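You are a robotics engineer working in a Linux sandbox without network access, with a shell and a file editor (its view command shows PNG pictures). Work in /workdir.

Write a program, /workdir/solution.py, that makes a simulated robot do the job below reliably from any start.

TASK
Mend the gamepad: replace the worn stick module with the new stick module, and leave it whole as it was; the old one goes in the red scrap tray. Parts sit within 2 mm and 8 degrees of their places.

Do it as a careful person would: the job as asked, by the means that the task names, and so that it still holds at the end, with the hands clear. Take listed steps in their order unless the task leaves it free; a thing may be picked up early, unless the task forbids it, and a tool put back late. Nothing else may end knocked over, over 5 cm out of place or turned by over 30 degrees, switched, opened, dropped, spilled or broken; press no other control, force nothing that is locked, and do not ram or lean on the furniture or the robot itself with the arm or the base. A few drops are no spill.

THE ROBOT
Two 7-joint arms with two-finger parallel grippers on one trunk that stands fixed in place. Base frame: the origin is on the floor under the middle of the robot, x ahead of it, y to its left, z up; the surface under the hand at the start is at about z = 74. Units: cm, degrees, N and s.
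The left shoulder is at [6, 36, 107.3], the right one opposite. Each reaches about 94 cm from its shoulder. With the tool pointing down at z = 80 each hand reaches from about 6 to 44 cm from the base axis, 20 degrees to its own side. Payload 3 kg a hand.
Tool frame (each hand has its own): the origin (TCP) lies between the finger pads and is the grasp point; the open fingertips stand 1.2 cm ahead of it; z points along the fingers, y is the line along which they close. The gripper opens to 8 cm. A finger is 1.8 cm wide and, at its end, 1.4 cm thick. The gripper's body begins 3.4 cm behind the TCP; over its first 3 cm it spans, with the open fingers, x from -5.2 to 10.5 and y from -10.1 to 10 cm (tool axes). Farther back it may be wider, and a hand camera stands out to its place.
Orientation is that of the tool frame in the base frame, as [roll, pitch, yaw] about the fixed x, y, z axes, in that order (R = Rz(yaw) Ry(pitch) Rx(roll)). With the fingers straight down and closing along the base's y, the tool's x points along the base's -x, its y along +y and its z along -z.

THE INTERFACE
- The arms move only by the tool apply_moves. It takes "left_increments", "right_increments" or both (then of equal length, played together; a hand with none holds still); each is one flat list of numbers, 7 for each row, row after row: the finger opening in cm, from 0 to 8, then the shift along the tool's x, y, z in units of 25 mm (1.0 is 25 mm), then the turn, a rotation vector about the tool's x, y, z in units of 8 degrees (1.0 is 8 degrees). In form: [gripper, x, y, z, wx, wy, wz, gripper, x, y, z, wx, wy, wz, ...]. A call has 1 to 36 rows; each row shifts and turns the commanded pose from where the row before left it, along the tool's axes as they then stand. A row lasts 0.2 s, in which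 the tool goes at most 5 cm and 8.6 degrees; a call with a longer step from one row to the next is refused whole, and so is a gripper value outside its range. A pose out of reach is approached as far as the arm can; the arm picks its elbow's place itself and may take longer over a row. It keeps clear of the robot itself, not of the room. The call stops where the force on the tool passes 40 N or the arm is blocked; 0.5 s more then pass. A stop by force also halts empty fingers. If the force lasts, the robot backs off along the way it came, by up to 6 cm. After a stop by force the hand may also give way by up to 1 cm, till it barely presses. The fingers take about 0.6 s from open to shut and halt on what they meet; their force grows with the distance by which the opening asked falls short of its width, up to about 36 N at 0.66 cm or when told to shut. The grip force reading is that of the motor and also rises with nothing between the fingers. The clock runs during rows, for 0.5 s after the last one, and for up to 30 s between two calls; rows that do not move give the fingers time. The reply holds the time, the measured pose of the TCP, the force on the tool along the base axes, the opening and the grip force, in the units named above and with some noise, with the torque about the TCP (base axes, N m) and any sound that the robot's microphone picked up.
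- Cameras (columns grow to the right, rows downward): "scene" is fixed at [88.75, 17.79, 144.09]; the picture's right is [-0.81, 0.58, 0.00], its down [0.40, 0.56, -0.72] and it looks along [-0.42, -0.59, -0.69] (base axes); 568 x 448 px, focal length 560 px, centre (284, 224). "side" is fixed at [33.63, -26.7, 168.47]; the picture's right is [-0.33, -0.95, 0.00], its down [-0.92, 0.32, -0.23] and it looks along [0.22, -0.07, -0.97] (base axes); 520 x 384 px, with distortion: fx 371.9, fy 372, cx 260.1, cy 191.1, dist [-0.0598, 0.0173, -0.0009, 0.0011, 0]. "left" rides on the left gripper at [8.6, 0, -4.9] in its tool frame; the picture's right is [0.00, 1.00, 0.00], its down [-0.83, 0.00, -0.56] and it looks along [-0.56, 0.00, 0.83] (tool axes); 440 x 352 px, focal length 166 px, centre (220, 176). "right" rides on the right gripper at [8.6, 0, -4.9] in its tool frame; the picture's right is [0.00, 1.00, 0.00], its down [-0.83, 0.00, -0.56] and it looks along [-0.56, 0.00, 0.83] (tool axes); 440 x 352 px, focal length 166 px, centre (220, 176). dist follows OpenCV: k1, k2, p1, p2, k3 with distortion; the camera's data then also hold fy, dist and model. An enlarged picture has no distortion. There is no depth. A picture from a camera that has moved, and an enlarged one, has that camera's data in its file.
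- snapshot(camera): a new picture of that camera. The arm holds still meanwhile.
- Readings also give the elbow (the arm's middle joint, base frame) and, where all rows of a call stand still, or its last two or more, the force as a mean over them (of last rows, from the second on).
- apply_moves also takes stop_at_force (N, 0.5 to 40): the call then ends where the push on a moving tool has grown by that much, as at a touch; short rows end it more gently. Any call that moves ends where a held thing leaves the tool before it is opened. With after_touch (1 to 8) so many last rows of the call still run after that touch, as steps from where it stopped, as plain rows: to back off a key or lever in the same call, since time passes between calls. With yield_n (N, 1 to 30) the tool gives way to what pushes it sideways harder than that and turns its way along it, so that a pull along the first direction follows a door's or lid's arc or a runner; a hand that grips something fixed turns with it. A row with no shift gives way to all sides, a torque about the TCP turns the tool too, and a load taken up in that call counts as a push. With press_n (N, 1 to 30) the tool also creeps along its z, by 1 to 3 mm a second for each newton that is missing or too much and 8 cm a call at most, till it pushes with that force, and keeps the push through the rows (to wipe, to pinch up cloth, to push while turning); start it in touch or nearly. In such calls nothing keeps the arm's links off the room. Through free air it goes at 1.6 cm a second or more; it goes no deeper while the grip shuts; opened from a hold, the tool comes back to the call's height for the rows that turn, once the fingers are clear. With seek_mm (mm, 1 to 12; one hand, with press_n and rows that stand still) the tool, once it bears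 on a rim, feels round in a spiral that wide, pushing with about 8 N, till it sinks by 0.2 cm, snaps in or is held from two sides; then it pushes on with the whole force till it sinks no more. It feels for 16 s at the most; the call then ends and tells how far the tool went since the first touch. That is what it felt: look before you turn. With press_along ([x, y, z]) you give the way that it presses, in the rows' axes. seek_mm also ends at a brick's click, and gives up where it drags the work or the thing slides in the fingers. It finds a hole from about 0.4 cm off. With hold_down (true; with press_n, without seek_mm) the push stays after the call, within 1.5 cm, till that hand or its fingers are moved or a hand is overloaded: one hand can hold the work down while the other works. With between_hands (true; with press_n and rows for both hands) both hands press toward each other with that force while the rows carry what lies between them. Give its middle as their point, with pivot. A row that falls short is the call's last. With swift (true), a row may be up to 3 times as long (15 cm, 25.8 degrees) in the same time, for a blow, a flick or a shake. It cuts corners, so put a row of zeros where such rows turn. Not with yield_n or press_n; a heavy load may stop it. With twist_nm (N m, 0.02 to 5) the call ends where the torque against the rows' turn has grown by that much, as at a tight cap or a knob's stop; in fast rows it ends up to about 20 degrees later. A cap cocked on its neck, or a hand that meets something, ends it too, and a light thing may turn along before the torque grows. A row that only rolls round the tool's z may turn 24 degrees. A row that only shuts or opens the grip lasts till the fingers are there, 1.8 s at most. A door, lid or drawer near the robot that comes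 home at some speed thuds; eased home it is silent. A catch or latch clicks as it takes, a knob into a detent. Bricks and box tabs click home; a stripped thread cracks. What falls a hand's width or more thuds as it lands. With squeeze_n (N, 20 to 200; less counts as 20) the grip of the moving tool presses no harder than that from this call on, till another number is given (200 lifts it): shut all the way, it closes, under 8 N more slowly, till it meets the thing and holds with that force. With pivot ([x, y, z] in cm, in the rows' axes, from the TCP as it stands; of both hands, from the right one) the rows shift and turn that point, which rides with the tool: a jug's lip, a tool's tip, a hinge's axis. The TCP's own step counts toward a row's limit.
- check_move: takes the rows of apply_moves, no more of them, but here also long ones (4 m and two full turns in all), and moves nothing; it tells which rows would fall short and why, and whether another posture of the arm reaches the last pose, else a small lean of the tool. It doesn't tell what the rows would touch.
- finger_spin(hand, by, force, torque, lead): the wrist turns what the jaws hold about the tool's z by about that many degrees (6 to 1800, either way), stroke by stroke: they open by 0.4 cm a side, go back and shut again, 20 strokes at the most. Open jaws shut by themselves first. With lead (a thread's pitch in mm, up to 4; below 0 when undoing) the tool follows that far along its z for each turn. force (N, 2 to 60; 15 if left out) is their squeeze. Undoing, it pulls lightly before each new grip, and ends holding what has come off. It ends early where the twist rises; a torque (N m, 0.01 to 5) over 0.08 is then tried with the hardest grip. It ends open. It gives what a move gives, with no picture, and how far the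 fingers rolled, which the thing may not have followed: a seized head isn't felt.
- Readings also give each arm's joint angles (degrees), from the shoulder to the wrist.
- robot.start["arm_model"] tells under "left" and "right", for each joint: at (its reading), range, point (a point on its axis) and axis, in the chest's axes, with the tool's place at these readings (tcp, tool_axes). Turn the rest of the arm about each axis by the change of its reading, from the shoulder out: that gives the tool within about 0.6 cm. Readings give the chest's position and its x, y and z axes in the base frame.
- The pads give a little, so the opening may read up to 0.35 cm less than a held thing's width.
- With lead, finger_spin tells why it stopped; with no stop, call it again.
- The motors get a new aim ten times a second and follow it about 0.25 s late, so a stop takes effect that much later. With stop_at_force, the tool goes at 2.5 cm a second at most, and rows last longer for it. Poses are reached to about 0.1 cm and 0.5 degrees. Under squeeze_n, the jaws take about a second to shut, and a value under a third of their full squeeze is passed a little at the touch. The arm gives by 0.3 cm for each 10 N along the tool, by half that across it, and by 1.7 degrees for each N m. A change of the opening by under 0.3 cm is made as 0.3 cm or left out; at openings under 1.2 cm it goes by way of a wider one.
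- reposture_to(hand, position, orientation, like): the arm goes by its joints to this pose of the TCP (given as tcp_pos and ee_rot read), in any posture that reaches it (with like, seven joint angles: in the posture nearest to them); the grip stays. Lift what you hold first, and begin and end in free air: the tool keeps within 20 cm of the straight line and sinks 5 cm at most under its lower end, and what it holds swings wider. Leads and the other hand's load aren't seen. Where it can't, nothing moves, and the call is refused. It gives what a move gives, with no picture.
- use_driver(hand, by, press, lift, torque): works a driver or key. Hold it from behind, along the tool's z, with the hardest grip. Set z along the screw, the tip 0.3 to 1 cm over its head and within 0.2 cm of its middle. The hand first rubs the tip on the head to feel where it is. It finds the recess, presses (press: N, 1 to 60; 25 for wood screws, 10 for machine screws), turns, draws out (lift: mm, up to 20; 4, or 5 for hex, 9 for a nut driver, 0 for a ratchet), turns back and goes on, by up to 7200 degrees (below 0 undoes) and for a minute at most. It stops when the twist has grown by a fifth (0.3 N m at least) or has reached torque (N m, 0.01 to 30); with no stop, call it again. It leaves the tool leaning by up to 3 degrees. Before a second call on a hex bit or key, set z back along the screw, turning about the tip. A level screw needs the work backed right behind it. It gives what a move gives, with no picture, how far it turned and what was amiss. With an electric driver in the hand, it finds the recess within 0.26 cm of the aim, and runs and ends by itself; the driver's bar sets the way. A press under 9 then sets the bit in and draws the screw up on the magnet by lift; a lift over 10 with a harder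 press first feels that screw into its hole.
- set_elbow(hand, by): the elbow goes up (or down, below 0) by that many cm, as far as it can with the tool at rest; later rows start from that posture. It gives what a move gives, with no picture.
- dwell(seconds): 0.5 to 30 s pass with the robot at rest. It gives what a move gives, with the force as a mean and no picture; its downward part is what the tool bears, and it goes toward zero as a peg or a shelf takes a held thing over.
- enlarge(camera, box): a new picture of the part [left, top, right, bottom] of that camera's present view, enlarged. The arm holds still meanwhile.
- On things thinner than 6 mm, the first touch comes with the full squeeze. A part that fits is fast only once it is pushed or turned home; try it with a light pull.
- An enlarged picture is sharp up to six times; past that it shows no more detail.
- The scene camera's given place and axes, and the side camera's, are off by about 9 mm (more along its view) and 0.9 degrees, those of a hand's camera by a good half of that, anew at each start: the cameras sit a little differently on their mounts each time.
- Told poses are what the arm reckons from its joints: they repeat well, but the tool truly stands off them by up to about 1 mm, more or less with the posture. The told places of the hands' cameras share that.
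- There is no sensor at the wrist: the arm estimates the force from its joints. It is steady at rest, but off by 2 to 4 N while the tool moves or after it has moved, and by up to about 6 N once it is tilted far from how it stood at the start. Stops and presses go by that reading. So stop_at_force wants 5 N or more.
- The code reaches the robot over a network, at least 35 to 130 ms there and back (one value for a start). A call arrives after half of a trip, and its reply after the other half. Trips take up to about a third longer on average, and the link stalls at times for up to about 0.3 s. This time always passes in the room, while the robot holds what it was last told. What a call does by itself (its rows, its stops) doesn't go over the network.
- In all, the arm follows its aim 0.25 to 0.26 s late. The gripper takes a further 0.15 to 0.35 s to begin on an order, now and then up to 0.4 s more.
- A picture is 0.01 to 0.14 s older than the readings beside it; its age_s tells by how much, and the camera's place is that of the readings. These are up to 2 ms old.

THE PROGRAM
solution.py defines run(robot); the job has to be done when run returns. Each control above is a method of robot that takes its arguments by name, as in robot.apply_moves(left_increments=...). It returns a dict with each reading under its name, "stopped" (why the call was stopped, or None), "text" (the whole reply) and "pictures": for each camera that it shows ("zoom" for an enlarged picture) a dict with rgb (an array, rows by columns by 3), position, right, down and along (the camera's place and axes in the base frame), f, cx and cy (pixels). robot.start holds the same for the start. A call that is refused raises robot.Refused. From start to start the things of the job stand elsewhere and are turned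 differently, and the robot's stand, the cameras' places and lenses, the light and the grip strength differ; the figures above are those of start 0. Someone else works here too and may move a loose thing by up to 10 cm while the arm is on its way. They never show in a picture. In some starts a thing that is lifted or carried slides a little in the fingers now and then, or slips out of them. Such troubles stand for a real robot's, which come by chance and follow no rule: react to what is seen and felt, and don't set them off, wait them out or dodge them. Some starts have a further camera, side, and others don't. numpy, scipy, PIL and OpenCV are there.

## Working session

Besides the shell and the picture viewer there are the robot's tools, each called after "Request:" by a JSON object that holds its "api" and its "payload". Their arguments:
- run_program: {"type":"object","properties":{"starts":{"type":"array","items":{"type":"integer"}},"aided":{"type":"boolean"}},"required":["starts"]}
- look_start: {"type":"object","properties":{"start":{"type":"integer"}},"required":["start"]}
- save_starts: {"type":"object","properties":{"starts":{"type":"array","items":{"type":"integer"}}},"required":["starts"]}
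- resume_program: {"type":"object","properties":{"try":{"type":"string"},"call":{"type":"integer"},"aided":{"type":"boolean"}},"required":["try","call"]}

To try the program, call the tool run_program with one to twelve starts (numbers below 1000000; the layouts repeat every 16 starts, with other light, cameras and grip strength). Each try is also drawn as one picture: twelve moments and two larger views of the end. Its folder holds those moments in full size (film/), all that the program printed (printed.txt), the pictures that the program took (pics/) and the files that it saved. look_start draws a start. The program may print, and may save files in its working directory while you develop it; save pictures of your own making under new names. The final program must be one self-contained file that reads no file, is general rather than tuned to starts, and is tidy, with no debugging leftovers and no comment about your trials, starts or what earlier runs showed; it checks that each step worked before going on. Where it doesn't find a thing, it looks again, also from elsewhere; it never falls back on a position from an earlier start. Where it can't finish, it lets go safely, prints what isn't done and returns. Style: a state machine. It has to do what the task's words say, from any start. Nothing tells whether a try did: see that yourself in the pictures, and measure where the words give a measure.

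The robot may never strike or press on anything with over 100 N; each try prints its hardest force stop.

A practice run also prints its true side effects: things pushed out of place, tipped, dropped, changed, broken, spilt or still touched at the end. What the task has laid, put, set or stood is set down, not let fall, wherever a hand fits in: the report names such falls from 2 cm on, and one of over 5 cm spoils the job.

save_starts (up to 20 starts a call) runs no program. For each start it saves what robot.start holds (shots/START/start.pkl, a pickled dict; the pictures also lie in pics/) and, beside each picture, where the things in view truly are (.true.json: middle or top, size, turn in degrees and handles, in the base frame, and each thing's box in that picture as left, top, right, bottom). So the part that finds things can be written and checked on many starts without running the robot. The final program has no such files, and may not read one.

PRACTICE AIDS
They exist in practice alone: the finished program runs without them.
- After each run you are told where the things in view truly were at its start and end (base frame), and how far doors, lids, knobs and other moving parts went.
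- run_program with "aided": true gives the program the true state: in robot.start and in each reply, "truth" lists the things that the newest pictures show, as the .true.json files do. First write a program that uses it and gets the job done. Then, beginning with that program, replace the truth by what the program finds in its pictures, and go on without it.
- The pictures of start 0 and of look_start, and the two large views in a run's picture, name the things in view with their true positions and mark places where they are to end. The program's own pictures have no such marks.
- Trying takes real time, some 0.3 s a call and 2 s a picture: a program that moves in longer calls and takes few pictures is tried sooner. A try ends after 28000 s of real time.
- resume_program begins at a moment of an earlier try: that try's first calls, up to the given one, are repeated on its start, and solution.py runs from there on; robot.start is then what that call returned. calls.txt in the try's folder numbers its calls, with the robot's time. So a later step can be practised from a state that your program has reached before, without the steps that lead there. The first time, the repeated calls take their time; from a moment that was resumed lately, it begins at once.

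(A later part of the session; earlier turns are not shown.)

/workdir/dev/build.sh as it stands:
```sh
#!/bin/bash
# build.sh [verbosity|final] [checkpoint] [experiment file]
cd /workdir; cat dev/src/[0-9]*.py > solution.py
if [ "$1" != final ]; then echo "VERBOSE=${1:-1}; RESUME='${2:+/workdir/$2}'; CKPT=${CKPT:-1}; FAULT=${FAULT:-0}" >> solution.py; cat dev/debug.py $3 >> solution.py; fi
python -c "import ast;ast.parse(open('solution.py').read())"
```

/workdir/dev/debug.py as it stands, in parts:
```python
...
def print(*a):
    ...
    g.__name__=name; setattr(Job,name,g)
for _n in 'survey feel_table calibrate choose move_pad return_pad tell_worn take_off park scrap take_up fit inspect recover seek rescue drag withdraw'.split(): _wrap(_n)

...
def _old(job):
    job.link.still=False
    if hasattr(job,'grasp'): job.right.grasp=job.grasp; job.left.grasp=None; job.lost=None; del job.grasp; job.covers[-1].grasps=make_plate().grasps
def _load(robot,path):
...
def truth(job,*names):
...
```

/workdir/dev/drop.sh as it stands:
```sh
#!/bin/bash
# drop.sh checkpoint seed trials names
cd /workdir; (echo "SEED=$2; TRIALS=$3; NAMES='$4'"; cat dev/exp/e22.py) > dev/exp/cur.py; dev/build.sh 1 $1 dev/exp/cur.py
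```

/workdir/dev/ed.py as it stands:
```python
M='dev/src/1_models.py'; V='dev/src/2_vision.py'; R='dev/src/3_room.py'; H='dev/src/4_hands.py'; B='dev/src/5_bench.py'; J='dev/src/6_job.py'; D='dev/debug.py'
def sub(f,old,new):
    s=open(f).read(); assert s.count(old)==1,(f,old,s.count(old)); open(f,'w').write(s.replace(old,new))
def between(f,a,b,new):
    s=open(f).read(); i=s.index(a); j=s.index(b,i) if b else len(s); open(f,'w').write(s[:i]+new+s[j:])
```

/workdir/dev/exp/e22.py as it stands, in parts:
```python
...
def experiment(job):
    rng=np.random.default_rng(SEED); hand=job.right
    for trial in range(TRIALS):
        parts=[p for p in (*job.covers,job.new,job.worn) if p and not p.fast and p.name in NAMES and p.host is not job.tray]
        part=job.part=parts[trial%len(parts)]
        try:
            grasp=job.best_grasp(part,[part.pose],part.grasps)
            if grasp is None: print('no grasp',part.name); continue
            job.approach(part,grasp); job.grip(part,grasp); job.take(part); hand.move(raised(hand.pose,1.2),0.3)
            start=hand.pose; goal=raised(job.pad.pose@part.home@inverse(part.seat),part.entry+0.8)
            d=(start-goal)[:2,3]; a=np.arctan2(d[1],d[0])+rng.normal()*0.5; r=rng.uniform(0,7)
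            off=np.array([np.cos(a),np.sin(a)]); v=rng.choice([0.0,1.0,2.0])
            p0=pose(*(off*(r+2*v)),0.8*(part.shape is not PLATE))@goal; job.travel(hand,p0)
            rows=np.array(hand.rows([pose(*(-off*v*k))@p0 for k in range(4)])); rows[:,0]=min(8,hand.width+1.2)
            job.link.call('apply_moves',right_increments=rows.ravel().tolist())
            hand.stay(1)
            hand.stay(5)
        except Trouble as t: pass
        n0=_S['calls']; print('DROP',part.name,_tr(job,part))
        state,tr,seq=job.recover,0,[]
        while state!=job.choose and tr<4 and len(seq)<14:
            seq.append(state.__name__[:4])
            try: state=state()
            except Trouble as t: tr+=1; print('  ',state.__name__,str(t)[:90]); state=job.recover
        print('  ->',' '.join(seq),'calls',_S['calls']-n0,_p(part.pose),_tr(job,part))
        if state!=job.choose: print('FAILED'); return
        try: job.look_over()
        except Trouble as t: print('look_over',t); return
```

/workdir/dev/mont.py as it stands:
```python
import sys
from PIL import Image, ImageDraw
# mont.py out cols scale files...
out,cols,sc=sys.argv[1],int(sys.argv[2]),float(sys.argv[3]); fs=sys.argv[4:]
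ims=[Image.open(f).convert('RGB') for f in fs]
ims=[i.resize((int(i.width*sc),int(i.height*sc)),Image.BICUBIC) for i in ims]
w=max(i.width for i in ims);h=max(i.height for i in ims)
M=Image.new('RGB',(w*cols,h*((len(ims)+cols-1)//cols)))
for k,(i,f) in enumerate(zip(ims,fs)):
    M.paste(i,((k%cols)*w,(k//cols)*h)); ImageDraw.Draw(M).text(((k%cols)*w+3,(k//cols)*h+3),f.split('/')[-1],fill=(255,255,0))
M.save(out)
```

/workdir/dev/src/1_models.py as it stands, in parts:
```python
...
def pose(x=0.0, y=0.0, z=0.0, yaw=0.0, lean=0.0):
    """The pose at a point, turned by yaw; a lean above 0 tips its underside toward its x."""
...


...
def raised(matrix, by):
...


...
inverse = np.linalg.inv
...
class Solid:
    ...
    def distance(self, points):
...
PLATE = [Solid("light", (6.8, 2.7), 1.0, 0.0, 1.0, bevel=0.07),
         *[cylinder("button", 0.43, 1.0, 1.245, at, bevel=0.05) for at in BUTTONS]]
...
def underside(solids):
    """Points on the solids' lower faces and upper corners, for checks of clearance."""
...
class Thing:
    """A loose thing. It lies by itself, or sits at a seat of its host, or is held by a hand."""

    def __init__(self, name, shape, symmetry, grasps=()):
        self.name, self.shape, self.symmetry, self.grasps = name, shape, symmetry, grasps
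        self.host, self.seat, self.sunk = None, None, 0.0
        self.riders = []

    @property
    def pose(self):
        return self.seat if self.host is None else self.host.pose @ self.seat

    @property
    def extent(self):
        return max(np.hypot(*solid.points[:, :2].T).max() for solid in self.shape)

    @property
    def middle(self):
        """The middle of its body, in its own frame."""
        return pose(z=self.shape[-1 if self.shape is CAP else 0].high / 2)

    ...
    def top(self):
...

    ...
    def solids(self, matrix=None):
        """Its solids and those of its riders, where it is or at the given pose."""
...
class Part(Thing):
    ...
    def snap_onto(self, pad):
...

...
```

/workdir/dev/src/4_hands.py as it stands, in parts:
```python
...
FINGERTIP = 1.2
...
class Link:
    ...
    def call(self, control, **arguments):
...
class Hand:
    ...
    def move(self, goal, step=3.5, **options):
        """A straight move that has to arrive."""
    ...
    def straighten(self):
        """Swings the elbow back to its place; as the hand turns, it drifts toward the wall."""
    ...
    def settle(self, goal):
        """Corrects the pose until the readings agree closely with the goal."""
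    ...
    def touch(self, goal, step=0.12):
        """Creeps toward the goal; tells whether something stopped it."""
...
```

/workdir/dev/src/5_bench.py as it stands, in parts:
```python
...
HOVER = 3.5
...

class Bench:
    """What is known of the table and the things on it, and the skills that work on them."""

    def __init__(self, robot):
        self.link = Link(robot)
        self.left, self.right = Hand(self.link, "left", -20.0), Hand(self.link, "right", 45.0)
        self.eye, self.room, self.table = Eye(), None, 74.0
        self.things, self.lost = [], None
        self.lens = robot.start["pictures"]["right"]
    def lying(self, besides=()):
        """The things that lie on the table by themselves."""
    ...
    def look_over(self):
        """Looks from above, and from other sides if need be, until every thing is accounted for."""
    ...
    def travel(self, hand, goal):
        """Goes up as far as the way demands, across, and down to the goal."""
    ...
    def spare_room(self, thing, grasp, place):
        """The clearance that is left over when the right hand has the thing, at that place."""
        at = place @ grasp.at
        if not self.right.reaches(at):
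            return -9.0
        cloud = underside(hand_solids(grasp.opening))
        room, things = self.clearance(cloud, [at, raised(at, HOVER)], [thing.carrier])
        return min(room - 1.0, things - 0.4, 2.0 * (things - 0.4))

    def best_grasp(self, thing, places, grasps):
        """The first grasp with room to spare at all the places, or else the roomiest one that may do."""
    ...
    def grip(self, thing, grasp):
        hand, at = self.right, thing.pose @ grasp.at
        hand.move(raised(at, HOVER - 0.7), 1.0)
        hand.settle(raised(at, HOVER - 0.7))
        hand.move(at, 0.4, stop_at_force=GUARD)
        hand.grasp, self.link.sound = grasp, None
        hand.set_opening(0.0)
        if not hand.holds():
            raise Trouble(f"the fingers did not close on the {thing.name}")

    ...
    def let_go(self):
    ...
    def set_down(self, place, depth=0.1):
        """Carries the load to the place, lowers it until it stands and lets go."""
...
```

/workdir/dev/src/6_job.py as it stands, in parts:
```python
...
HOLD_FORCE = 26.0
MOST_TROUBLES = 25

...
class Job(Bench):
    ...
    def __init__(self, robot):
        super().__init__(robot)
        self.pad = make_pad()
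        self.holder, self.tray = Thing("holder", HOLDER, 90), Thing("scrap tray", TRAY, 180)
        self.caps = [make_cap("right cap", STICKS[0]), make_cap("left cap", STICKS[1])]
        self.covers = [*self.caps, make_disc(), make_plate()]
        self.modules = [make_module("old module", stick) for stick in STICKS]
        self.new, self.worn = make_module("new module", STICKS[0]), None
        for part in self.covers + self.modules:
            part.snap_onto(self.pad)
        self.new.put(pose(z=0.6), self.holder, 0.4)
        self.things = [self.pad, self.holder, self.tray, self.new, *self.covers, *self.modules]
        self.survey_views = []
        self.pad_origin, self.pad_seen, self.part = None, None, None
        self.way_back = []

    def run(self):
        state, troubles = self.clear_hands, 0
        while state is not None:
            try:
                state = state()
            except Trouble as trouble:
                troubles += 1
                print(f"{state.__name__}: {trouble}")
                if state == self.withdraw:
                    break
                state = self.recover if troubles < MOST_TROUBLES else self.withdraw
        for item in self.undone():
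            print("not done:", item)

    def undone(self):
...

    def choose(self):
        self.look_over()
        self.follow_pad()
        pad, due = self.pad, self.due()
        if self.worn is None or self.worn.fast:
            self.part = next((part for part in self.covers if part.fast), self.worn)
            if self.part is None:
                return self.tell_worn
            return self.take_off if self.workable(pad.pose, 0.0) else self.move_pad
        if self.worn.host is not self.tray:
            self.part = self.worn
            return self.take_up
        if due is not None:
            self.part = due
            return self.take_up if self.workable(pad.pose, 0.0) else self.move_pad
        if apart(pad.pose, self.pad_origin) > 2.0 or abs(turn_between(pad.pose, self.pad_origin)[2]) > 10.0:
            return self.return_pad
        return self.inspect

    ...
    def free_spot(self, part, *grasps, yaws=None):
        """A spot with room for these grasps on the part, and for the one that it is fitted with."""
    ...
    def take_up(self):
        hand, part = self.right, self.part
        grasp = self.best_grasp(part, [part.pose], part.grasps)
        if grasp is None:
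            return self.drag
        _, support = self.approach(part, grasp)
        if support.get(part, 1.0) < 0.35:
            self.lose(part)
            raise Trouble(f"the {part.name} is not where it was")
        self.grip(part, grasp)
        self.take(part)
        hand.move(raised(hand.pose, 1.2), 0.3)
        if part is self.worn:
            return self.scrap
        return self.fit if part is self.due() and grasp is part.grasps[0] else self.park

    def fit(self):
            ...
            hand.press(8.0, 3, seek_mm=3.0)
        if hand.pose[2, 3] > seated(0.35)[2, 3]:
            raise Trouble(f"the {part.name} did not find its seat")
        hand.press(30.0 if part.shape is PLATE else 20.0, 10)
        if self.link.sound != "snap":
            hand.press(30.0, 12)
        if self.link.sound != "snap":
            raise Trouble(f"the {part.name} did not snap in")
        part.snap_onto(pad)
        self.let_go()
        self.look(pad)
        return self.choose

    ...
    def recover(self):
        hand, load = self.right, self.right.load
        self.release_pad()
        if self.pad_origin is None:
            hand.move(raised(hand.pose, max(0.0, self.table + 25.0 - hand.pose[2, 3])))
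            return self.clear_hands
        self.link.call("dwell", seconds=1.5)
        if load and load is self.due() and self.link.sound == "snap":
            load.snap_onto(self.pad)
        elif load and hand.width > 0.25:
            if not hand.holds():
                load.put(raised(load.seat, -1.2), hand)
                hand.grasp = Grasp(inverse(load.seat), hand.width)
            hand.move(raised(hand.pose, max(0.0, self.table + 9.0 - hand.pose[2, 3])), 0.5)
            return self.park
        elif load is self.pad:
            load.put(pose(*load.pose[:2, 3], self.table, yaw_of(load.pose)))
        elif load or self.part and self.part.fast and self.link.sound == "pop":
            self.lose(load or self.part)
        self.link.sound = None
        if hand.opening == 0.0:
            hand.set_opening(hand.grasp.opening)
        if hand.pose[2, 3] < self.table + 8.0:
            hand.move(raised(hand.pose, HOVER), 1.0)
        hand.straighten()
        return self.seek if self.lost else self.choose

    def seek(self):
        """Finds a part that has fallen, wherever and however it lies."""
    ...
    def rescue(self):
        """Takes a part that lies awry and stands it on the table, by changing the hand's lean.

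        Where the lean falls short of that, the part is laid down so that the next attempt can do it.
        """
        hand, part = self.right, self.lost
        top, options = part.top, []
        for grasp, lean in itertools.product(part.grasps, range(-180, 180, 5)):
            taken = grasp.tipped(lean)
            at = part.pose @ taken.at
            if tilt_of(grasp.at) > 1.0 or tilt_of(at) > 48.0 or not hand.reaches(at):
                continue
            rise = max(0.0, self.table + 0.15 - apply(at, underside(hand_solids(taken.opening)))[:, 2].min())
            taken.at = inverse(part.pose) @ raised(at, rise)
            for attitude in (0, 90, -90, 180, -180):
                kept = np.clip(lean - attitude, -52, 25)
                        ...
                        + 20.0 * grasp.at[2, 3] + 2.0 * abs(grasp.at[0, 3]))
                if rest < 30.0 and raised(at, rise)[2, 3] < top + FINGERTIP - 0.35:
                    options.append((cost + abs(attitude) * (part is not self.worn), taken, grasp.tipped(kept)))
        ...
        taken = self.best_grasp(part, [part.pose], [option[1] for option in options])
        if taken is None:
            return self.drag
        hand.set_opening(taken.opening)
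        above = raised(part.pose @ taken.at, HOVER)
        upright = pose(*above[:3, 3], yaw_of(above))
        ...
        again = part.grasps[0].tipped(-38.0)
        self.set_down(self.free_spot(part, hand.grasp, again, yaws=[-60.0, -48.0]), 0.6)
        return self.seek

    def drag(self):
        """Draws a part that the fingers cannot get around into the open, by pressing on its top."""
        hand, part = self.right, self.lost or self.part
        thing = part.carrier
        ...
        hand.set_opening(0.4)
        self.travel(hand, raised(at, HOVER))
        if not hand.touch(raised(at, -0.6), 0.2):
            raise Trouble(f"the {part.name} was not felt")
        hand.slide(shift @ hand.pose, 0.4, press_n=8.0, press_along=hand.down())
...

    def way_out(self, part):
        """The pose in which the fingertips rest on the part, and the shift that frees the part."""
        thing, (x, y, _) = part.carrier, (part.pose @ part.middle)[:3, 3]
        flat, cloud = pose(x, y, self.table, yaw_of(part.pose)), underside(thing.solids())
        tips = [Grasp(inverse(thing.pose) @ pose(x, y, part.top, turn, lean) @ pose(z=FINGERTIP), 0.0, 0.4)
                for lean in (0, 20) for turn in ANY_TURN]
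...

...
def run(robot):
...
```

Request:
{"api": "resume_program", "payload": {"try": "046_start49", "call": 248, "aided": true}}

```text
start 49: the program ran to its end; ended at 1283 s after 623 calls; force stops 0; side effects: none; picture: runs/060_start49/film.png
truly, at the start (base frame, cm): gamepad shell middle [57.9, -29.5, 75.9], turned -93.0 degrees; stick module middle [74.2, -14.3, 76.0], turned -85.0 degrees; faceplate middle [59.9, -29.6, 76.8], turned -93.0 degrees; thumb cap middle [59.1, -27.7, 78.1], turned -93.0 degrees; thumb cap middle [58.9, -31.5, 78.1], turned -93.0 degrees; direction disc middle [60.8, -24.9, 77.7], turned -93.0 degrees; red scrap tray top [55.0, -9.5, 74.4], turned 90.0 degrees; blue plug middle [57.4, 2.6, 74.6], turned -90.0 degrees; red scrap tray middle [55.0, -9.5, 75.0], turned -90.0 degrees; blue plug middle [57.4, 7.4, 74.6], turned -90.0 degrees; pink parts holder middle [74.2, -14.3, 74.5], turned -85.0 degrees; orange plug middle [57.4, 13.6, 74.5], turned -90.0 degrees; blue lead middle [46.2, 5.0, 74.3]; orange plug middle [57.4, 18.4, 74.5], turned -90.0 degrees; wiring chart middle [89.4, 21.5, 92.8], turned -90.0 degrees; orange lead middle [46.2, 16.0, 74.3]
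truly, at the end (base frame, cm): gamepad shell middle [58.0, -29.5, 75.9], turned -94.0 degrees; stick module middle [55.2, -30.6, 75.0], turned -172.0 degrees; stick module middle [58.9, -31.5, 76.8], turned -94.0 degrees; faceplate middle [70.4, -29.6, 74.6], turned -93.0 degrees; thumb cap middle [50.2, -29.1, 74.9], turned -93.0 degrees; thumb cap middle [66.5, -40.5, 74.9], turned -93.0 degrees; direction disc middle [62.4, -17.2, 74.4], turned -93.0 degrees; worn stick module middle [55.0, -9.4, 75.8], turned -124.0 degrees; red scrap tray top [55.0, -9.5, 74.4], turned 90.0 degrees; red scrap tray middle [55.0, -9.5, 75.0], turned -90.0 degrees; pink parts holder middle [74.2, -14.2, 74.5], turned -85.0 degrees; gamepad leaflet middle [90.7, -28.9, 87.3], turned -98.0 degrees; blue plug middle [57.4, 2.6, 74.6], turned -90.0 degrees; green lead middle [46.2, 27.0, 74.3]; lens brush middle [47.0, 49.0, 78.4], turned -90.0 degrees; orange lead middle [46.2, 16.0, 74.3]
#272 DROP new module [([64.7, -19.2, 75.0], 90)]
#272 LOST new module (63.30 -22.44 77.80 y-94.0 t0.3) pad (59.98 -29.62 74.05 y-93.8 t0.0)
#455   -> reco seek resc seek resc seek calls 183 (46.10 -24.51 74.05 y121.1 t0.0) [([46.1, -24.5, 75.4], 0)]
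#497 DROP new module [([57.8, -26.1, 77.6], 0), ([58.9, -31.5, 76.8], 0)]
#497 LOST new module (57.88 -26.02 77.88 y-94.5 t0.2) pad (59.99 -29.65 74.05 y-93.9 t0.0)
#509   -> reco park calls 12 (47.40 -22.99 74.05 y-93.5 t0.0) [([47.4, -23.0, 75.4], 0)]
#538 DROP new module [([53.4, -26.8, 75.4], 0), ([58.9, -31.5, 76.8], 0)]
#538 LOST new module (53.42 -26.86 77.85 y-94.0 t0.1) pad (59.99 -29.65 74.05 y-93.9 t0.0)
#576   -> reco seek calls 38 (53.38 -26.81 74.05 y-94.4 t0.0) [([53.4, -26.8, 75.4], 0), ([58.9, -31.5, 76.8], 0)]
#606 DROP new module [([57.7, -27.7, 77.6], 0), ([58.9, -31.5, 76.8], 0)]
#606 LOST new module (60.03 -27.60 77.85 y-93.8 t0.0) pad (60.02 -29.62 74.05 y-94.0 t0.0)
#695   -> reco seek resc seek calls 89 (47.27 -23.21 74.05 y-59.7 t0.0) [([47.3, -23.2, 75.4], 0)]
#727 DROP new module [([55.2, -30.6, 75.0], 90), ([58.9, -31.5, 76.8], 0)]
#727 LOST new module (57.60 -27.12 77.86 y-94.3 t0.1) pad (59.99 -29.64 74.05 y-94.0 t0.0)
#765    drag the hand has no room at the new module
#800    drag the hand has no room at the new module
#835    drag the hand has no room at the new module
#871   -> reco seek resc drag reco seek resc drag reco seek resc drag reco seek calls 144 (55.45 -32.01 75.00 y-82.2 t89.2) [([55.2, -30.6, 75.0], 90), ([58.9, -31.5
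#871 FAILED
```

```bash
cd /workdir; cat > /tmp/e.py <<'E'
exec(open('dev/ed.py').read())
s=open(J).read(); assert s.count("            return self.drag\n")==2; open(J,'w').write(s.replace("            return self.drag\n","            return self.make_room\n"))
sub(J,'''    def drag(self):
''','''    def make_room(self):
        """Moves away a neighbour that lies so near a part that the fingers cannot get around it."""
        part = self.lost or self.part
        cloud = underside(part.solids())
        gaps = {thing: min(solid.distance(cloud).min() for solid in thing.solids())
                for thing in self.lying([part, *self.moved_away]) if thing.grasps}
        for thing in sorted(gaps, key=gaps.get):
            if gaps[thing] < 2.5 and self.best_grasp(thing, [thing.pose], thing.grasps):
                self.moved_away.append(thing)
                if thing is self.pad:
                    return self.move_pad
                self.part = thing
                return self.take_up
        return self.drag

    def drag(self):
''')
sub(J,'''        """Draws a part that the fingers cannot get around into the open, by pressing on its top."""
''','''        """Draws a part into the open by pressing on its top."""
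''')
sub(J,'''        hand.move(raised(hand.pose, HOVER), 1.0)
        return self.seek if self.lost else self.choose

    def way_out''','''        hand.move(raised(hand.pose, HOVER), 1.0)
        self.moved_away = []
        return self.choose

    def way_out''')
sub(J,'''        hand.straighten()
        return self.seek if self.lost else self.choose
''','''        hand.straighten()
        return self.choose
''')
sub(J,'''    def choose(self):
        self.look_over()
''','''    def choose(self):
        if self.lost:
            return self.seek
        self.look_over()
''')
sub(J,'''        part.snap_onto(pad)
        self.let_go()
''','''        part.snap_onto(pad)
        self.moved_away = []
        self.let_go()
''')
sub(J,'''        self.way_back = []
''','''        self.way_back, self.moved_away = [], []
''')
between(J,'    def run(self):','        for item in self.undone','''    def run(self):
        state, troubles = self.clear_hands, 0
        for step in itertools.count():
            if step > MOST_STEPS or troubles > MOST_TROUBLES:
                state = self.withdraw
            try:
                state = state()
            except Trouble as trouble:
                print(f"{state.__name__}: {trouble}")
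                troubles += 1
                state = None if state == self.withdraw else self.recover
            if state is None:
                break
''')
sub(J,'MOST_TROUBLES = 25','MOST_STEPS, MOST_TROUBLES = 300, 25')
sub(J,'''        self.set_down(self.free_spot(part, hand.grasp, again, yaws=[-60.0, -48.0]), 0.6)
        return self.seek
''','''        self.set_down(self.free_spot(part, hand.grasp, again, yaws=[-60.0, -48.0]), 0.6)
        return self.seek
''')
sub(D,"recover seek rescue drag withdraw","recover seek rescue make_room drag withdraw")
sub(D,"    job.link.still=False\n","    job.link.still=False; job.__dict__.setdefault('moved_away',[])\n")
sub('dev/exp/e22.py',"while state!=job.choose and tr<4","while (state!=job.choose or job.lost) and tr<4")
sub('dev/exp/e22.py',"if state!=job.choose: print","job.moved_away=[]\n        if state!=job.choose or job.lost: print")
sub('dev/exp/e22.py',"len(seq)<14","len(seq)<20")
E
python /tmp/e.py; ls runs/060_start49/ck_76*; dev/build.sh 1 runs/060_start49/$(cd runs/060_start49; ls ck_76* | head -1); grep -n "^76[0-9] \|^51[0-9] " runs/060_start49/calls.txt | head; head -3 runs/060_start49/calls.txt; tail -2 runs/060_start49/calls.txt
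```

```text
runs/060_start49/ck_765.pkl
runs/060_start49/ck_766.pkl
510:510 768.2 s apply_moves
511:511 769.4 s apply_moves
512:512 770.8 s apply_moves
513:513 772.0 s apply_moves
514:514 773.2 s reposture_to
515:515 774.3 s dwell
516:516 774.4 s snapshot
517:517 777.9 s apply_moves
518:518 779.3 s apply_moves
519:519 780.5 s reposture_to
1 2.7 s apply_moves
2 5.3 s apply_moves
3 6.8 s apply_moves
870 1281.3 s enlarge
871 1283.4 s snapshot
```

Request:
{"api": "resume_program", "payload": {"try": "060_start49", "call": 765, "aided": true}}

```text
start 49: the program ran to its end; ended at 1569 s after 324 calls; force stops 0; side effects: none; picture: runs/061_start49/film.png
truly, at the start (base frame, cm): gamepad shell middle [57.9, -29.5, 75.9], turned -93.0 degrees; stick module middle [74.2, -14.3, 76.0], turned -85.0 degrees; faceplate middle [59.9, -29.6, 76.8], turned -93.0 degrees; thumb cap middle [59.1, -27.7, 78.1], turned -93.0 degrees; thumb cap middle [58.9, -31.5, 78.1], turned -93.0 degrees; direction disc middle [60.8, -24.9, 77.7], turned -93.0 degrees; red scrap tray top [55.0, -9.5, 74.4], turned 90.0 degrees; blue plug middle [57.4, 2.6, 74.6], turned -90.0 degrees; red scrap tray middle [55.0, -9.5, 75.0], turned -90.0 degrees; blue plug middle [57.4, 7.4, 74.6], turned -90.0 degrees; pink parts holder middle [74.2, -14.3, 74.5], turned -85.0 degrees; orange plug middle [57.4, 13.6, 74.5], turned -90.0 degrees; blue lead middle [46.2, 5.0, 74.3]; orange plug middle [57.4, 18.4, 74.5], turned -90.0 degrees; wiring chart middle [89.4, 21.5, 92.8], turned -90.0 degrees; orange lead middle [46.2, 16.0, 74.3]
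truly, at the end (base frame, cm): gamepad shell middle [58.0, -29.4, 75.9], turned -94.0 degrees; stick module middle [59.2, -27.6, 76.8], turned -94.0 degrees; faceplate middle [60.0, -29.6, 76.8], turned -94.0 degrees; thumb cap middle [59.2, -27.6, 78.1], turned -95.0 degrees; thumb cap middle [58.9, -31.4, 78.1], turned -122.0 degrees; direction disc middle [60.9, -24.8, 77.7], turned -95.0 degrees; worn stick module middle [55.0, -9.4, 75.8], turned -124.0 degrees; red scrap tray top [55.0, -9.5, 74.4], turned 90.0 degrees; red scrap tray middle [55.0, -9.5, 75.0], turned -90.0 degrees; pink parts holder middle [74.2, -14.2, 74.5], turned -85.0 degrees; gamepad leaflet middle [90.7, -28.9, 87.3], turned -98.0 degrees; green lead middle [46.2, 27.0, 74.3]; lens brush middle [47.0, 49.0, 78.4], turned -90.0 degrees; orange lead middle [46.2, 16.0, 74.3]; blue plug middle [57.4, 2.6, 74.6], turned -90.0 degrees; small spray bottle middle [54.0, 49.5, 79.3], turned -90.0 degrees
end; elbow gap 17; cpu 17
```

```bash
cd /workdir; grep "^[>a-z]" runs/061_start49/log.txt | grep -v "> choose" | cut -c1-150
```

```text
> recover new module #765 t1118 elb 99
> seek new module #766 t1121 elb 19
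> rescue new module #801 t1167 elb 17
> seek new module #828 t1214 elb 17
> take_up new module #879 t1280 elb 17
> fit new module #897 t1306 elb 17
> take_up faceplate #924 t1347 elb 17
> fit faceplate #939 t1368 elb 17
> take_up direction disc #963 t1401 elb 17
> fit direction disc #977 t1421 elb 17
> take_up left cap #998 t1447 elb 17
> fit left cap #1014 t1469 elb 17
> take_up right cap #1038 t1501 elb 17
> fit right cap #1053 t1522 elb 17
> inspect right cap #1077 t1553 elb 17
> withdraw right cap #1088 t1566 elb 17
```

```bash
cd /workdir; dev/drop.sh runs/046_start49/ck_338.pkl 3 8 "faceplate"
```

```text
(no output)
```

Request:
{"api": "resume_program", "payload": {"try": "046_start49", "call": 338, "aided": true}}

```text
start 49: the program ran to its end; ended at 1064 s after 429 calls; force stops 0; side effects: none; picture: runs/062_start49/film.png
truly, at the start (base frame, cm): gamepad shell middle [57.9, -29.5, 75.9], turned -93.0 degrees; stick module middle [74.2, -14.3, 76.0], turned -85.0 degrees; faceplate middle [59.9, -29.6, 76.8], turned -93.0 degrees; thumb cap middle [59.1, -27.7, 78.1], turned -93.0 degrees; thumb cap middle [58.9, -31.5, 78.1], turned -93.0 degrees; direction disc middle [60.8, -24.9, 77.7], turned -93.0 degrees; red scrap tray top [55.0, -9.5, 74.4], turned 90.0 degrees; blue plug middle [57.4, 2.6, 74.6], turned -90.0 degrees; red scrap tray middle [55.0, -9.5, 75.0], turned -90.0 degrees; blue plug middle [57.4, 7.4, 74.6], turned -90.0 degrees; pink parts holder middle [74.2, -14.3, 74.5], turned -85.0 degrees; orange plug middle [57.4, 13.6, 74.5], turned -90.0 degrees; blue lead middle [46.2, 5.0, 74.3]; orange plug middle [57.4, 18.4, 74.5], turned -90.0 degrees; wiring chart middle [89.4, 21.5, 92.8],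 turned -90.0 degrees; orange lead middle [46.2, 16.0, 74.3]
truly, at the end (base frame, cm): gamepad shell middle [51.6, -29.3, 75.9], turned -102.0 degrees; stick module middle [53.1, -27.7, 76.8], turned -102.0 degrees; stick module middle [52.3, -31.4, 76.8], turned -102.0 degrees; faceplate middle [62.9, -28.0, 74.5], turned -90.0 degrees; thumb cap middle [45.0, -28.1, 74.9], turned -88.0 degrees; thumb cap middle [66.5, -40.5, 74.9], turned -93.0 degrees; direction disc middle [62.4, -17.2, 74.4], turned -93.0 degrees; worn stick module middle [55.0, -9.4, 75.8], turned -124.0 degrees; red scrap tray top [55.0, -9.5, 74.4], turned 90.0 degrees; red scrap tray middle [55.0, -9.5, 75.0], turned -90.0 degrees; pink parts holder middle [74.2, -14.2, 74.5], turned -86.0 degrees; blue plug middle [57.4, 2.6, 74.6], turned -90.0 degrees; green lead middle [46.2, 27.0, 74.3]; lens brush middle [47.0, 49.0, 78.4], turned -90.0 degrees; blue plug middle [57.4, 7.4, 74.6], turned -90.0 degrees; orange lead middle [46.2, 16.0, 74.3]
#358 DROP faceplate [([61.8, -27.4, 77.5], 27)]
#358 LOST faceplate (60.34 -27.96 79.06 y-92.9 t0.0) pad (59.52 -29.39 74.05 y-93.2 t0.0)
#407    rescue the fingers did not close on the faceplate
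#467   -> reco choo seek resc reco choo seek calls 109 (62.88 -27.99 74.05 y90.0 t0.0) [([62.9, -28.0, 74.5], 178)]
#502 DROP faceplate [([62.9, -28.0, 74.5], 178)]
#504   -> reco calls 2 (62.88 -27.99 74.05 y90.0 t0.0) [([62.9, -28.0, 74.5], 178)]
#545 DROP faceplate [([62.9, -28.0, 74.5], 178)]
#547   -> reco calls 2 (62.88 -27.99 74.05 y90.0 t0.0) [([62.9, -28.0, 74.5], 178)]
#587 DROP faceplate [([62.9, -28.0, 74.5], 178)]
#589   -> reco calls 2 (62.88 -27.99 74.05 y90.0 t0.0) [([62.9, -28.0, 74.5], 178)]
#628 DROP faceplate [([62.9, -28.0, 74.5], 178)]
#630   -> reco calls 2 (62.88 -27.99 74.05 y90.0 t0.0) [([62.9, -28.0, 74.5], 178)]
#669 DROP faceplate [([62.9, -28.0, 74.5], 178)]
#671   -> reco calls 2 (62.88 -27.99 74.05 y90.0 t0.0) [([62.9, -28.0, 74.5], 178)]
#711 DROP faceplate [([62.9, -28.0, 74.5], 178)]
#713   -> reco calls 2 (62.88 -27.99 74.05 y90.0 t0.0) [([62.9, -28.0, 74.5], 178)]
#752 DROP faceplate [([62.9, -28.0, 74.5], 178)]
#754   -> reco calls 2 (62.88 -27.99 74.05 y90.0 t0.0) [([62.9, -28.0, 74.5], 178)]
```

```bash
cd /workdir; grep -v " fit \(hol\|scr\|rig\|left\|dire\)" runs/062_start49/log.txt | grep -v blobs | sed 's/ E \[[^]]*\]//' | cut -c1-200 | head -30; python dev/mont.py dev/o.png 1 0.8 $(ls runs/062_start49/*locate* | head -3)
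```

```text
   f41 fit faceplate (70.37 -29.63 74.05 y-92.9 t0.0) d [0.06 0.1  0.  ] [ 0.   0.  -1.3] facep 1.00 all 1.00 T[ 0.   0.  -0.1] y-93.0 t0 
DROP faceplate [([61.8, -27.4, 77.5], 27)]
LOST faceplate (60.34 -27.96 79.06 y-92.9 t0.0) pad (59.52 -29.39 74.05 y-93.2 t0.0)
> recover faceplate #358 t563 elb 20
> choose faceplate #361 t569 elb 20
> seek faceplate #361 t569 elb 20
   f42 fit gamepad (59.42 -29.37 74.05 y-94.0 t0.0) d [-0.01 -0.11  0.  ] [ 0.   0.  -0.8] gamep 0.43 all 0.30 T[ 0.1 -0.1  1. ] y-93.0 t0 
   f48 fit gamepad (59.76 -29.48 74.05 y-101.5 t0.0) d [0.07 0.24 0.  ] [ 0.   0.  -8.3] gamep 0.30 all 0.30 T[-0.3 -0.2  1. ] y-93.0 t0 
   f54 LOCATE faceplate [[ 61.7  -26.9   76.82]
 [ 62.26 -17.71  75.05]] (61.47 -27.36 76.93 y-100.6 t26.9) 0.98 T[ 0. -0.  0.] y-99.0 t27 cpu 3
> rescue faceplate #393 t612 elb 18
   GRIP [ 16  39  -8  98  16  68 -80] faceplate hand (62.57 -24.51 78.03 y79.4 t26.8) rel (-2.93 -0.00 1.40 y180.0 t5.0) w 5.35 spare 0.42
   rescue the fingers did not close on the faceplate
> recover faceplate #407 t635 elb 18
> choose faceplate #410 t641 elb 18
> seek faceplate #410 t641 elb 18
   f55 fit gamepad (58.94 -29.99 74.05 y-101.4 t0.0) d [ 0.64 -0.55  0.  ] [ 0.   0.  -8.1] gamep 0.34 all 0.25 T[-5.4  0.3  1. ] y-102.0 t0 
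   f61 fit gamepad (58.94 -30.09 74.05 y-101.7 t0.0) d [ 0.73 -0.54  0.  ] [ 0.   0.  -8.4] gamep 0.50 all 0.41 T[-5.4  0.4  1. ] y-102.0 t0 
   f67 LOCATE faceplate [[ 59.92 -27.35  78.71]
 [ 62.66 -28.23  75.72]] (62.89 -27.97 74.58 y89.6 t10.4) 0.57 T[-0.1 -0.  -0.7] y-90.0 t178 cpu 4
   f68 fit gamepad (58.75 -29.61 74.05 y-96.4 t0.0) d [ 0.27 -0.76  0.  ] [ 0.   0.  -3.2] gamep 0.33 all 0.33 T[-5.2  0.1  1. ] y-102.0 t0 
   f74 LOCATE faceplate [[ 62.74 -28.22  75.72]
 [ 60.29 -27.47  78.76]] (62.88 -27.99 74.29 y90.0 t2.0) 0.72 T[ 0.  -0.  -0.4] y-90.0 t178 cpu 4
  -> reco choo seek resc reco choo seek calls 109 (62.88 -27.99 74.05 y90.0 t0.0) [([62.9, -28.0, 74.5], 178)]
   f75 fit gamepad (53.67 -29.71 74.05 y-101.4 t0.0) d [0.14 0.01 0.  ] [0.  0.  0.6] gamep 0.98 old m 0.90 new m 0.89 all 0.94 T[-0.1  0.   1. ] y-102.0 t0 
   f77 fit faceplate (62.96 -28.50 74.05 y90.7 t0.0) d [-0.51 -0.08  0.  ] [0.  0.  0.7] facep 0.36 all 0.36 T[-0.1  0.5 -0.2] y-90.0 t178 
   f78 fit faceplate (62.96 -28.50 74.05 y90.7 t0.0) d [ 0.43 -0.02  0.  ] [0.  0.  0.7] facep 0.36 all 0.36 T[-0.1  0.5 -0.2] y-90.0 t178 
   f79 fit faceplate (62.97 -28.49 74.05 y90.7 t0.0) d [ 0.58 -0.06  0.  ] [0.  0.  0.7] facep 0.36 all 0.36 T[-0.1  0.5 -0.2] y-90.0 t178 
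   f80 fit faceplate (62.82 -27.14 74.05 y89.3 t0.0) d [0.13 0.09 0.  ] [ 0.   0.  -0.7] facep 0.37 all 0.37 T[ 0.1 -0.9 -0.2] y-90.0 t178 
   f81 fit faceplate (62.79 -30.07 74.05 y89.4 t0.0) d [-0.2   0.12  0.  ] [ 0.   0.  -0.6] facep 0.26 all 0.26 T[ 0.1  2.1 -0.2] y-90.0 t178 
```

View /workdir/dev/o.png

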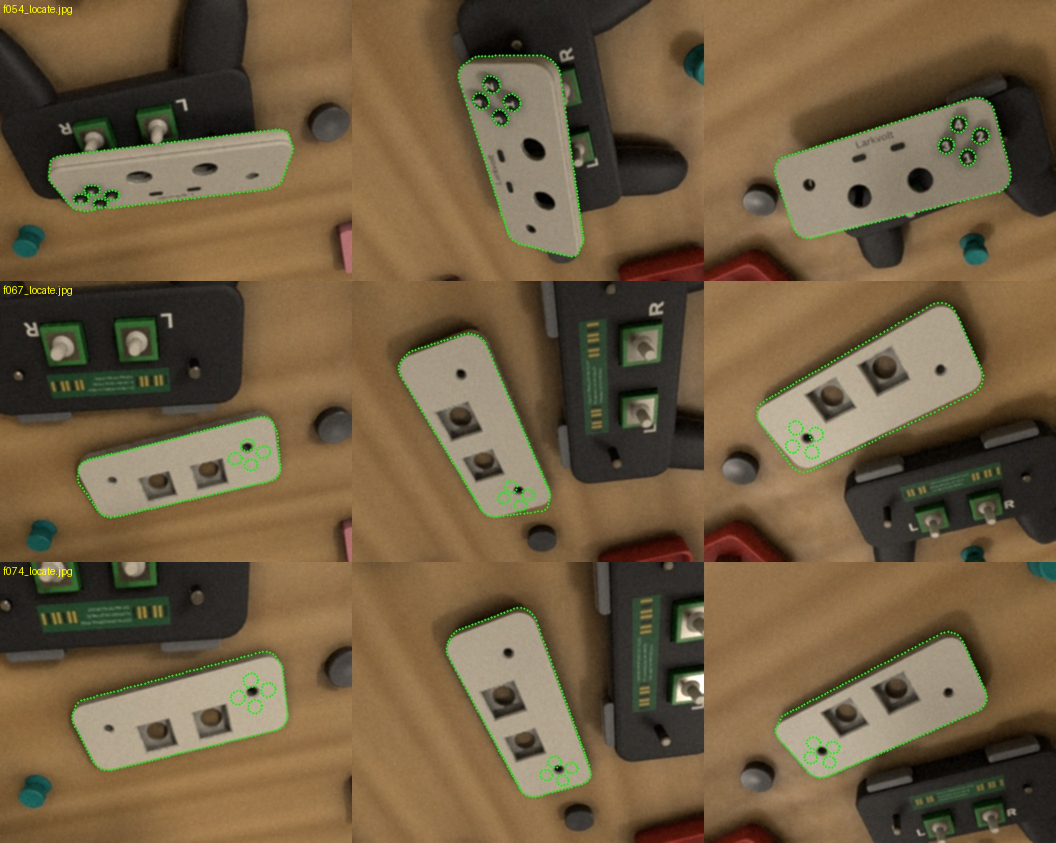

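```bash
cd /workdir; cat > /tmp/e.py <<'E'
exec(open('dev/ed.py').read())
sub(B,'''class Bench:''','''def backed(grasped, by):
    """The pose above a grasp from which the open fingers come down along the thing's sides."""
    way = np.array([0.0, 0.0, 1.0]) - grasped[2, 1] * grasped[:3, 1]
    return pose(*by * way / way[2]) @ grasped


class Bench:''')
sub(B,"[at, raised(at, HOVER)], [thing.carrier])","[at, backed(at, HOVER)], [thing.carrier])")
sub(B,'''        hand.move(raised(at, HOVER - 0.7), 1.0)
        hand.settle(raised(at, HOVER - 0.7))
''','''        hand.move(backed(at, HOVER - 0.7), 1.0)
        hand.settle(backed(at, HOVER - 0.7))
''')
sub(J,"above = raised(part.pose @ taken.at, HOVER)","above = backed(part.pose @ taken.at, HOVER)")
E
python /tmp/e.py; dev/drop.sh runs/046_start49/ck_338.pkl 3 8 "faceplate"
```

```text
(no output)
```

Request:
{"api": "resume_program", "payload": {"try": "046_start49", "call": 338, "aided": true}}

```text
start 49: the program ran to its end; ended at 872 s after 237 calls; force stops 0; side effects: gp plate is still touched; picture: runs/063_start49/film.png
truly, at the start (base frame, cm): gamepad shell middle [57.9, -29.5, 75.9], turned -93.0 degrees; stick module middle [74.2, -14.3, 76.0], turned -85.0 degrees; faceplate middle [59.9, -29.6, 76.8], turned -93.0 degrees; thumb cap middle [59.1, -27.7, 78.1], turned -93.0 degrees; thumb cap middle [58.9, -31.5, 78.1], turned -93.0 degrees; direction disc middle [60.8, -24.9, 77.7], turned -93.0 degrees; red scrap tray top [55.0, -9.5, 74.4], turned 90.0 degrees; blue plug middle [57.4, 2.6, 74.6], turned -90.0 degrees; red scrap tray middle [55.0, -9.5, 75.0], turned -90.0 degrees; blue plug middle [57.4, 7.4, 74.6], turned -90.0 degrees; pink parts holder middle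 [74.2, -14.3, 74.5], turned -85.0 degrees; orange plug middle [57.4, 13.6, 74.5], turned -90.0 degrees; blue lead middle [46.2, 5.0, 74.3]; orange plug middle [57.4, 18.4, 74.5], turned -90.0 degrees; wiring chart middle [89.4, 21.5, 92.8], turned -90.0 degrees; orange lead middle [46.2, 16.0, 74.3]
truly, at the end (base frame, cm): gamepad shell middle [57.5, -29.3, 75.9], turned -93.0 degrees; stick module middle [58.7, -27.4, 76.8], turned -94.0 degrees; stick module middle [58.5, -31.2, 76.8], turned -93.0 degrees; faceplate middle [65.5, -27.0, 75.7], turned -93.0 degrees; thumb cap middle [50.2, -29.1, 74.9], turned -93.0 degrees; thumb cap middle [66.5, -40.5, 74.9], turned -93.0 degrees; direction disc middle [62.4, -17.2, 74.4], turned -93.0 degrees; worn stick module middle [55.0, -9.4, 75.8], turned -124.0 degrees; red scrap tray top [55.0, -9.5, 74.4], turned 90.0 degrees; pink parts holder middle [74.2, -14.2, 74.5], turned -86.0 degrees; red scrap tray middle [55.0, -9.5, 75.0], turned -90.0 degrees; gamepad leaflet middle [90.7, -28.9, 87.3], turned -98.0 degrees; blue plug middle [57.4, 2.6, 74.6], turned -90.0 degrees; blue plug middle [57.4, 7.4, 74.6], turned -90.0 degrees; green lead middle [46.2, 27.0, 74.3]; blue lead middle [46.2, 5.0, 74.3]
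#358 DROP faceplate [([65.3, -27.1, 75.8], 27)]
#358 LOST faceplate (60.41 -27.96 79.01 y-93.2 t0.3) pad (59.52 -29.39 74.05 y-93.2 t0.0)
#407    rescue the fingers did not close on the faceplate
#462    rescue the fingers did not close on the faceplate
#518    rescue the fingers did not close on the faceplate
#574    rescue the fingers did not close on the faceplate
#575   -> reco choo seek resc reco choo seek resc reco choo seek resc reco choo seek resc calls 217 (65.29 -27.02 75.14 y-93.2 t24.9) [([65.5, -27.0, 75.7], 25)]
#575 FAILED
```

```bash
cd /workdir; grep -v " fit \(hol\|scr\|rig\|left\|dire\|game\)" runs/063_start49/log.txt | grep -v blobs | sed 's/ E \[[^]]*\]//' | cut -c1-200 | grep "GRIP\|LOC\|#.* r "; ls runs/063_start49/film | tail -3; cat > dev/exp/e25.py <<'E'
def experiment(job):
    try: job.rescue()
    except Trouble as t: print(t)
    print(job.right.width); job.link.call('snapshot',camera='right'); job.link.call('enlarge',camera='right',box=[120,150,320,310]); truth(job,'facep','shell')
E
dev/build.sh 2 runs/063_start49/$(cd runs/063_start49; ls ck_39* | head -1) dev/exp/e25.py; ls runs/063_start49/ck_39*
```

```text
   f54 LOCATE faceplate [[ 62.62 -29.87  78.58]
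   GRIP [  8  47  -4  85  12  74 -87] faceplate hand (65.59 -27.68 77.42 y87.3 t27.4) rel (0.57 -0.43 2.24 y180.0 t5.0) w 5.35 spare 1.00
   f67 LOCATE faceplate [[ 64.79 -26.73  76.2 ]] (64.89 -27.05 75.22 y-93.2 t27.0) 0.98 T[ 0. -0.  0.] y-93.0 t27 cpu 3
   GRIP [ 12  48  -9  84  16  76 -89] faceplate hand (65.50 -27.66 77.42 y86.8 t27.5) rel (0.57 -0.43 2.25 y180.0 t5.0) w 5.35 spare 1.05
   f80 LOCATE faceplate [[ 64.74 -26.67  76.19]] (64.82 -27.05 75.25 y-93.2 t27.6) 0.98 T[-0. -0. -0.] y-93.0 t27 cpu 3
   GRIP [  9  47  -7  85  19  76 -90] faceplate hand (65.43 -27.72 77.51 y86.8 t29.2) rel (0.64 -0.48 2.30 y180.0 t10.0) w 5.35 spare 1.11
   f93 LOCATE faceplate [[ 65.25 -26.64  76.07]
   GRIP [ 11  47  -6  86   9  72 -85] faceplate hand (65.85 -27.55 77.21 y86.8 t24.9) rel (0.50 -0.34 2.13 y180.0 t0.0) w 5.35 spare 0.79
09_860s.png
10_872s.png
11_872s.png
runs/063_start49/ck_391.pkl
```

```bash
cd /workdir; cat > /tmp/e.py <<'E'
exec(open('dev/ed.py').read())
sub(J,'''            taken.at = inverse(part.pose) @ raised(at, rise)
''','''            if rise > (0.4 if abs(at[2, 1]) > 0.15 else top + FINGERTIP - 0.35 - at[2, 3]):
                continue
            taken.at = inverse(part.pose) @ raised(at, rise)
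''')
sub(J,"if rest < 30.0 and raised(at, rise)[2, 3] < top + FINGERTIP - 0.35:","if rest < 30.0:")
sub(J,'''        if taken is None:
            return self.make_room
''','''        if taken is None:
            return self.drag if part.shape is PLATE else self.make_room
''')
sub(J,'''        self.travel(hand, raised(at, HOVER))
        if not hand.touch(raised(at, -0.6), 0.2):
''','''        self.travel(hand, raised(at, HOVER + 1.0))
        if not hand.touch(at, 0.2):
''')
sub(J,'''        thing, (x, y, _) = part.carrier, (part.pose @ part.middle)[:3, 3]
''','''        thing, (x, y, z) = part.carrier, (part.pose @ part.middle)[:3, 3]
''')
sub(J,"pose(x, y, part.top, turn, lean)","pose(x, y, z + 0.15, turn, lean)")
sub(J,'''        part = self.lost
        if part is self.worn and''','''        part, self.pad_seen = self.lost, None
        if part is self.worn and''')
sub(M,'''    @property
    def top(self):
        return max(solid.points[:, 2].max() for solid in self.solids())

''','')
sub(J,"top, options = part.top, []","top, options = max(solid.points[:, 2].max() for solid in part.solids()), []")
E
python /tmp/e.py; dev/drop.sh runs/046_start49/ck_338.pkl 3 8 "faceplate"
```

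```text
(no output)
```

Request:
{"api": "resume_program", "payload": {"try": "046_start49", "call": 338, "aided": true}}

```text
start 49: the program ran to its end; ended at 1975 s after 1013 calls; force stops 0; side effects: none; picture: runs/064_start49/film.png
truly, at the start (base frame, cm): gamepad shell middle [57.9, -29.5, 75.9], turned -93.0 degrees; stick module middle [74.2, -14.3, 76.0], turned -85.0 degrees; faceplate middle [59.9, -29.6, 76.8], turned -93.0 degrees; thumb cap middle [59.1, -27.7, 78.1], turned -93.0 degrees; thumb cap middle [58.9, -31.5, 78.1], turned -93.0 degrees; direction disc middle [60.8, -24.9, 77.7], turned -93.0 degrees; red scrap tray top [55.0, -9.5, 74.4], turned 90.0 degrees; blue plug middle [57.4, 2.6, 74.6], turned -90.0 degrees; red scrap tray middle [55.0, -9.5, 75.0], turned -90.0 degrees; blue plug middle [57.4, 7.4, 74.6], turned -90.0 degrees; pink parts holder middle [74.2, -14.3, 74.5], turned -85.0 degrees; orange plug middle [57.4, 13.6, 74.5], turned -90.0 degrees; blue lead middle [46.2, 5.0, 74.3]; orange plug middle [57.4, 18.4, 74.5], turned -90.0 degrees; wiring chart middle [89.4, 21.5, 92.8], turned -90.0 degrees; orange lead middle [46.2, 16.0, 74.3]
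truly, at the end (base frame, cm): gamepad shell middle [57.5, -29.3, 75.9], turned -93.0 degrees; stick module middle [58.7, -27.4, 76.8], turned -93.0 degrees; stick module middle [58.5, -31.2, 76.8], turned -93.0 degrees; faceplate middle [45.4, -40.6, 74.6], turned -60.0 degrees; thumb cap middle [50.2, -29.1, 74.9], turned -93.0 degrees; thumb cap middle [66.5, -40.5, 74.9], turned -93.0 degrees; direction disc middle [62.4, -17.2, 74.4], turned -93.0 degrees; worn stick module middle [55.0, -9.4, 75.8], turned -124.0 degrees; red scrap tray top [55.0, -9.5, 74.4], turned 90.0 degrees; red scrap tray middle [55.0, -9.5, 75.0], turned -90.0 degrees; pink parts holder middle [74.2, -14.2, 74.5], turned -86.0 degrees; blue plug middle [57.4, 2.6, 74.6], turned -90.0 degrees; green lead middle [46.2, 27.0, 74.3]; lens brush middle [47.0, 49.0, 78.4], turned -90.0 degrees; blue plug middle [57.4, 7.4, 74.6], turned -90.0 degrees; orange lead middle [46.2, 16.0, 74.3]
#358 DROP faceplate [([61.7, -27.3, 77.5], 27)]
#358 LOST faceplate (60.41 -28.06 79.08 y-93.4 t0.4) pad (59.52 -29.39 74.05 y-93.2 t0.0)
#455   -> reco choo seek resc seek calls 97 (43.56 -33.67 74.05 y-60.1 t0.0) [([43.6, -33.7, 74.6], 0)]
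#487 DROP faceplate [([56.6, -29.1, 78.0], 29)]
#487 LOST faceplate (60.94 -29.26 79.12 y-93.0 t0.1) pad (59.57 -29.34 74.05 y-93.2 t0.0)
#591   -> reco choo seek resc seek calls 104 (45.49 -40.82 74.05 y-48.1 t0.0) [([45.5, -40.8, 74.6], 0)]
#627 DROP faceplate [([55.8, -31.0, 77.7], 26)]
#627 LOST faceplate (56.76 -31.22 79.12 y-93.0 t0.0) pad (59.58 -29.35 74.05 y-93.3 t0.0)
#727   -> reco choo seek resc seek calls 100 (45.19 -40.27 74.05 y-60.2 t0.0) [([45.2, -40.3, 74.6], 0)]
#762 DROP faceplate [([59.5, -29.4, 77.0], 0)]
#762 LOST faceplate (58.68 -29.52 79.19 y-93.2 t0.2) pad (59.54 -29.43 74.05 y-93.2 t0.0)
#858   -> reco choo seek resc seek calls 96 (44.44 -38.48 74.05 y-60.5 t0.0) [([44.4, -38.5, 74.6], 0)]
#888 DROP faceplate [([55.2, -31.8, 77.1], 10)]
#888 LOST faceplate (57.54 -30.99 78.97 y-93.0 t0.5) pad (59.56 -29.35 74.05 y-93.2 t0.0)
#988   -> reco choo seek resc seek calls 100 (45.76 -40.93 74.05 y-48.9 t0.0) [([45.7, -40.9, 74.6], 0)]
#1020 DROP faceplate [([45.7, -41.1, 74.6], 0)]
#1020 LOST faceplate (45.76 -40.91 79.10 y-48.8 t0.0) pad (59.54 -29.39 74.05 y-93.3 t0.0)
#1064   -> reco choo seek calls 44 (45.71 -41.10 74.05 y-49.5 t0.0) [([45.7, -41.1, 74.6], 0)]
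#1100 DROP faceplate [([55.6, -30.2, 77.7], 24)]
#1100 LOST faceplate (57.85 -30.36 79.08 y-93.3 t0.4) pad (59.54 -29.37 74.05 y-93.1 t0.0)
#1206   -> reco choo seek resc seek calls 106 (45.33 -40.75 74.05 y-60.3 t0.0) [([45.3, -40.8, 74.6], 0)]
#1239 DROP faceplate [([58.8, -33.1, 77.7], 12)]
#1239 LOST faceplate (59.21 -30.32 78.97 y-93.1 t0.4) pad (59.58 -29.33 74.05 y-93.2 t0.0)
#1339   -> reco choo seek resc seek calls 100 (45.41 -40.57 74.05 y-60.6 t0.0) [([45.4, -40.6, 74.6], 0)]
```

```bash
cd /workdir; dev/build.sh 1 runs/063_start49/ck_391.pkl
```

```text
(no output)
```

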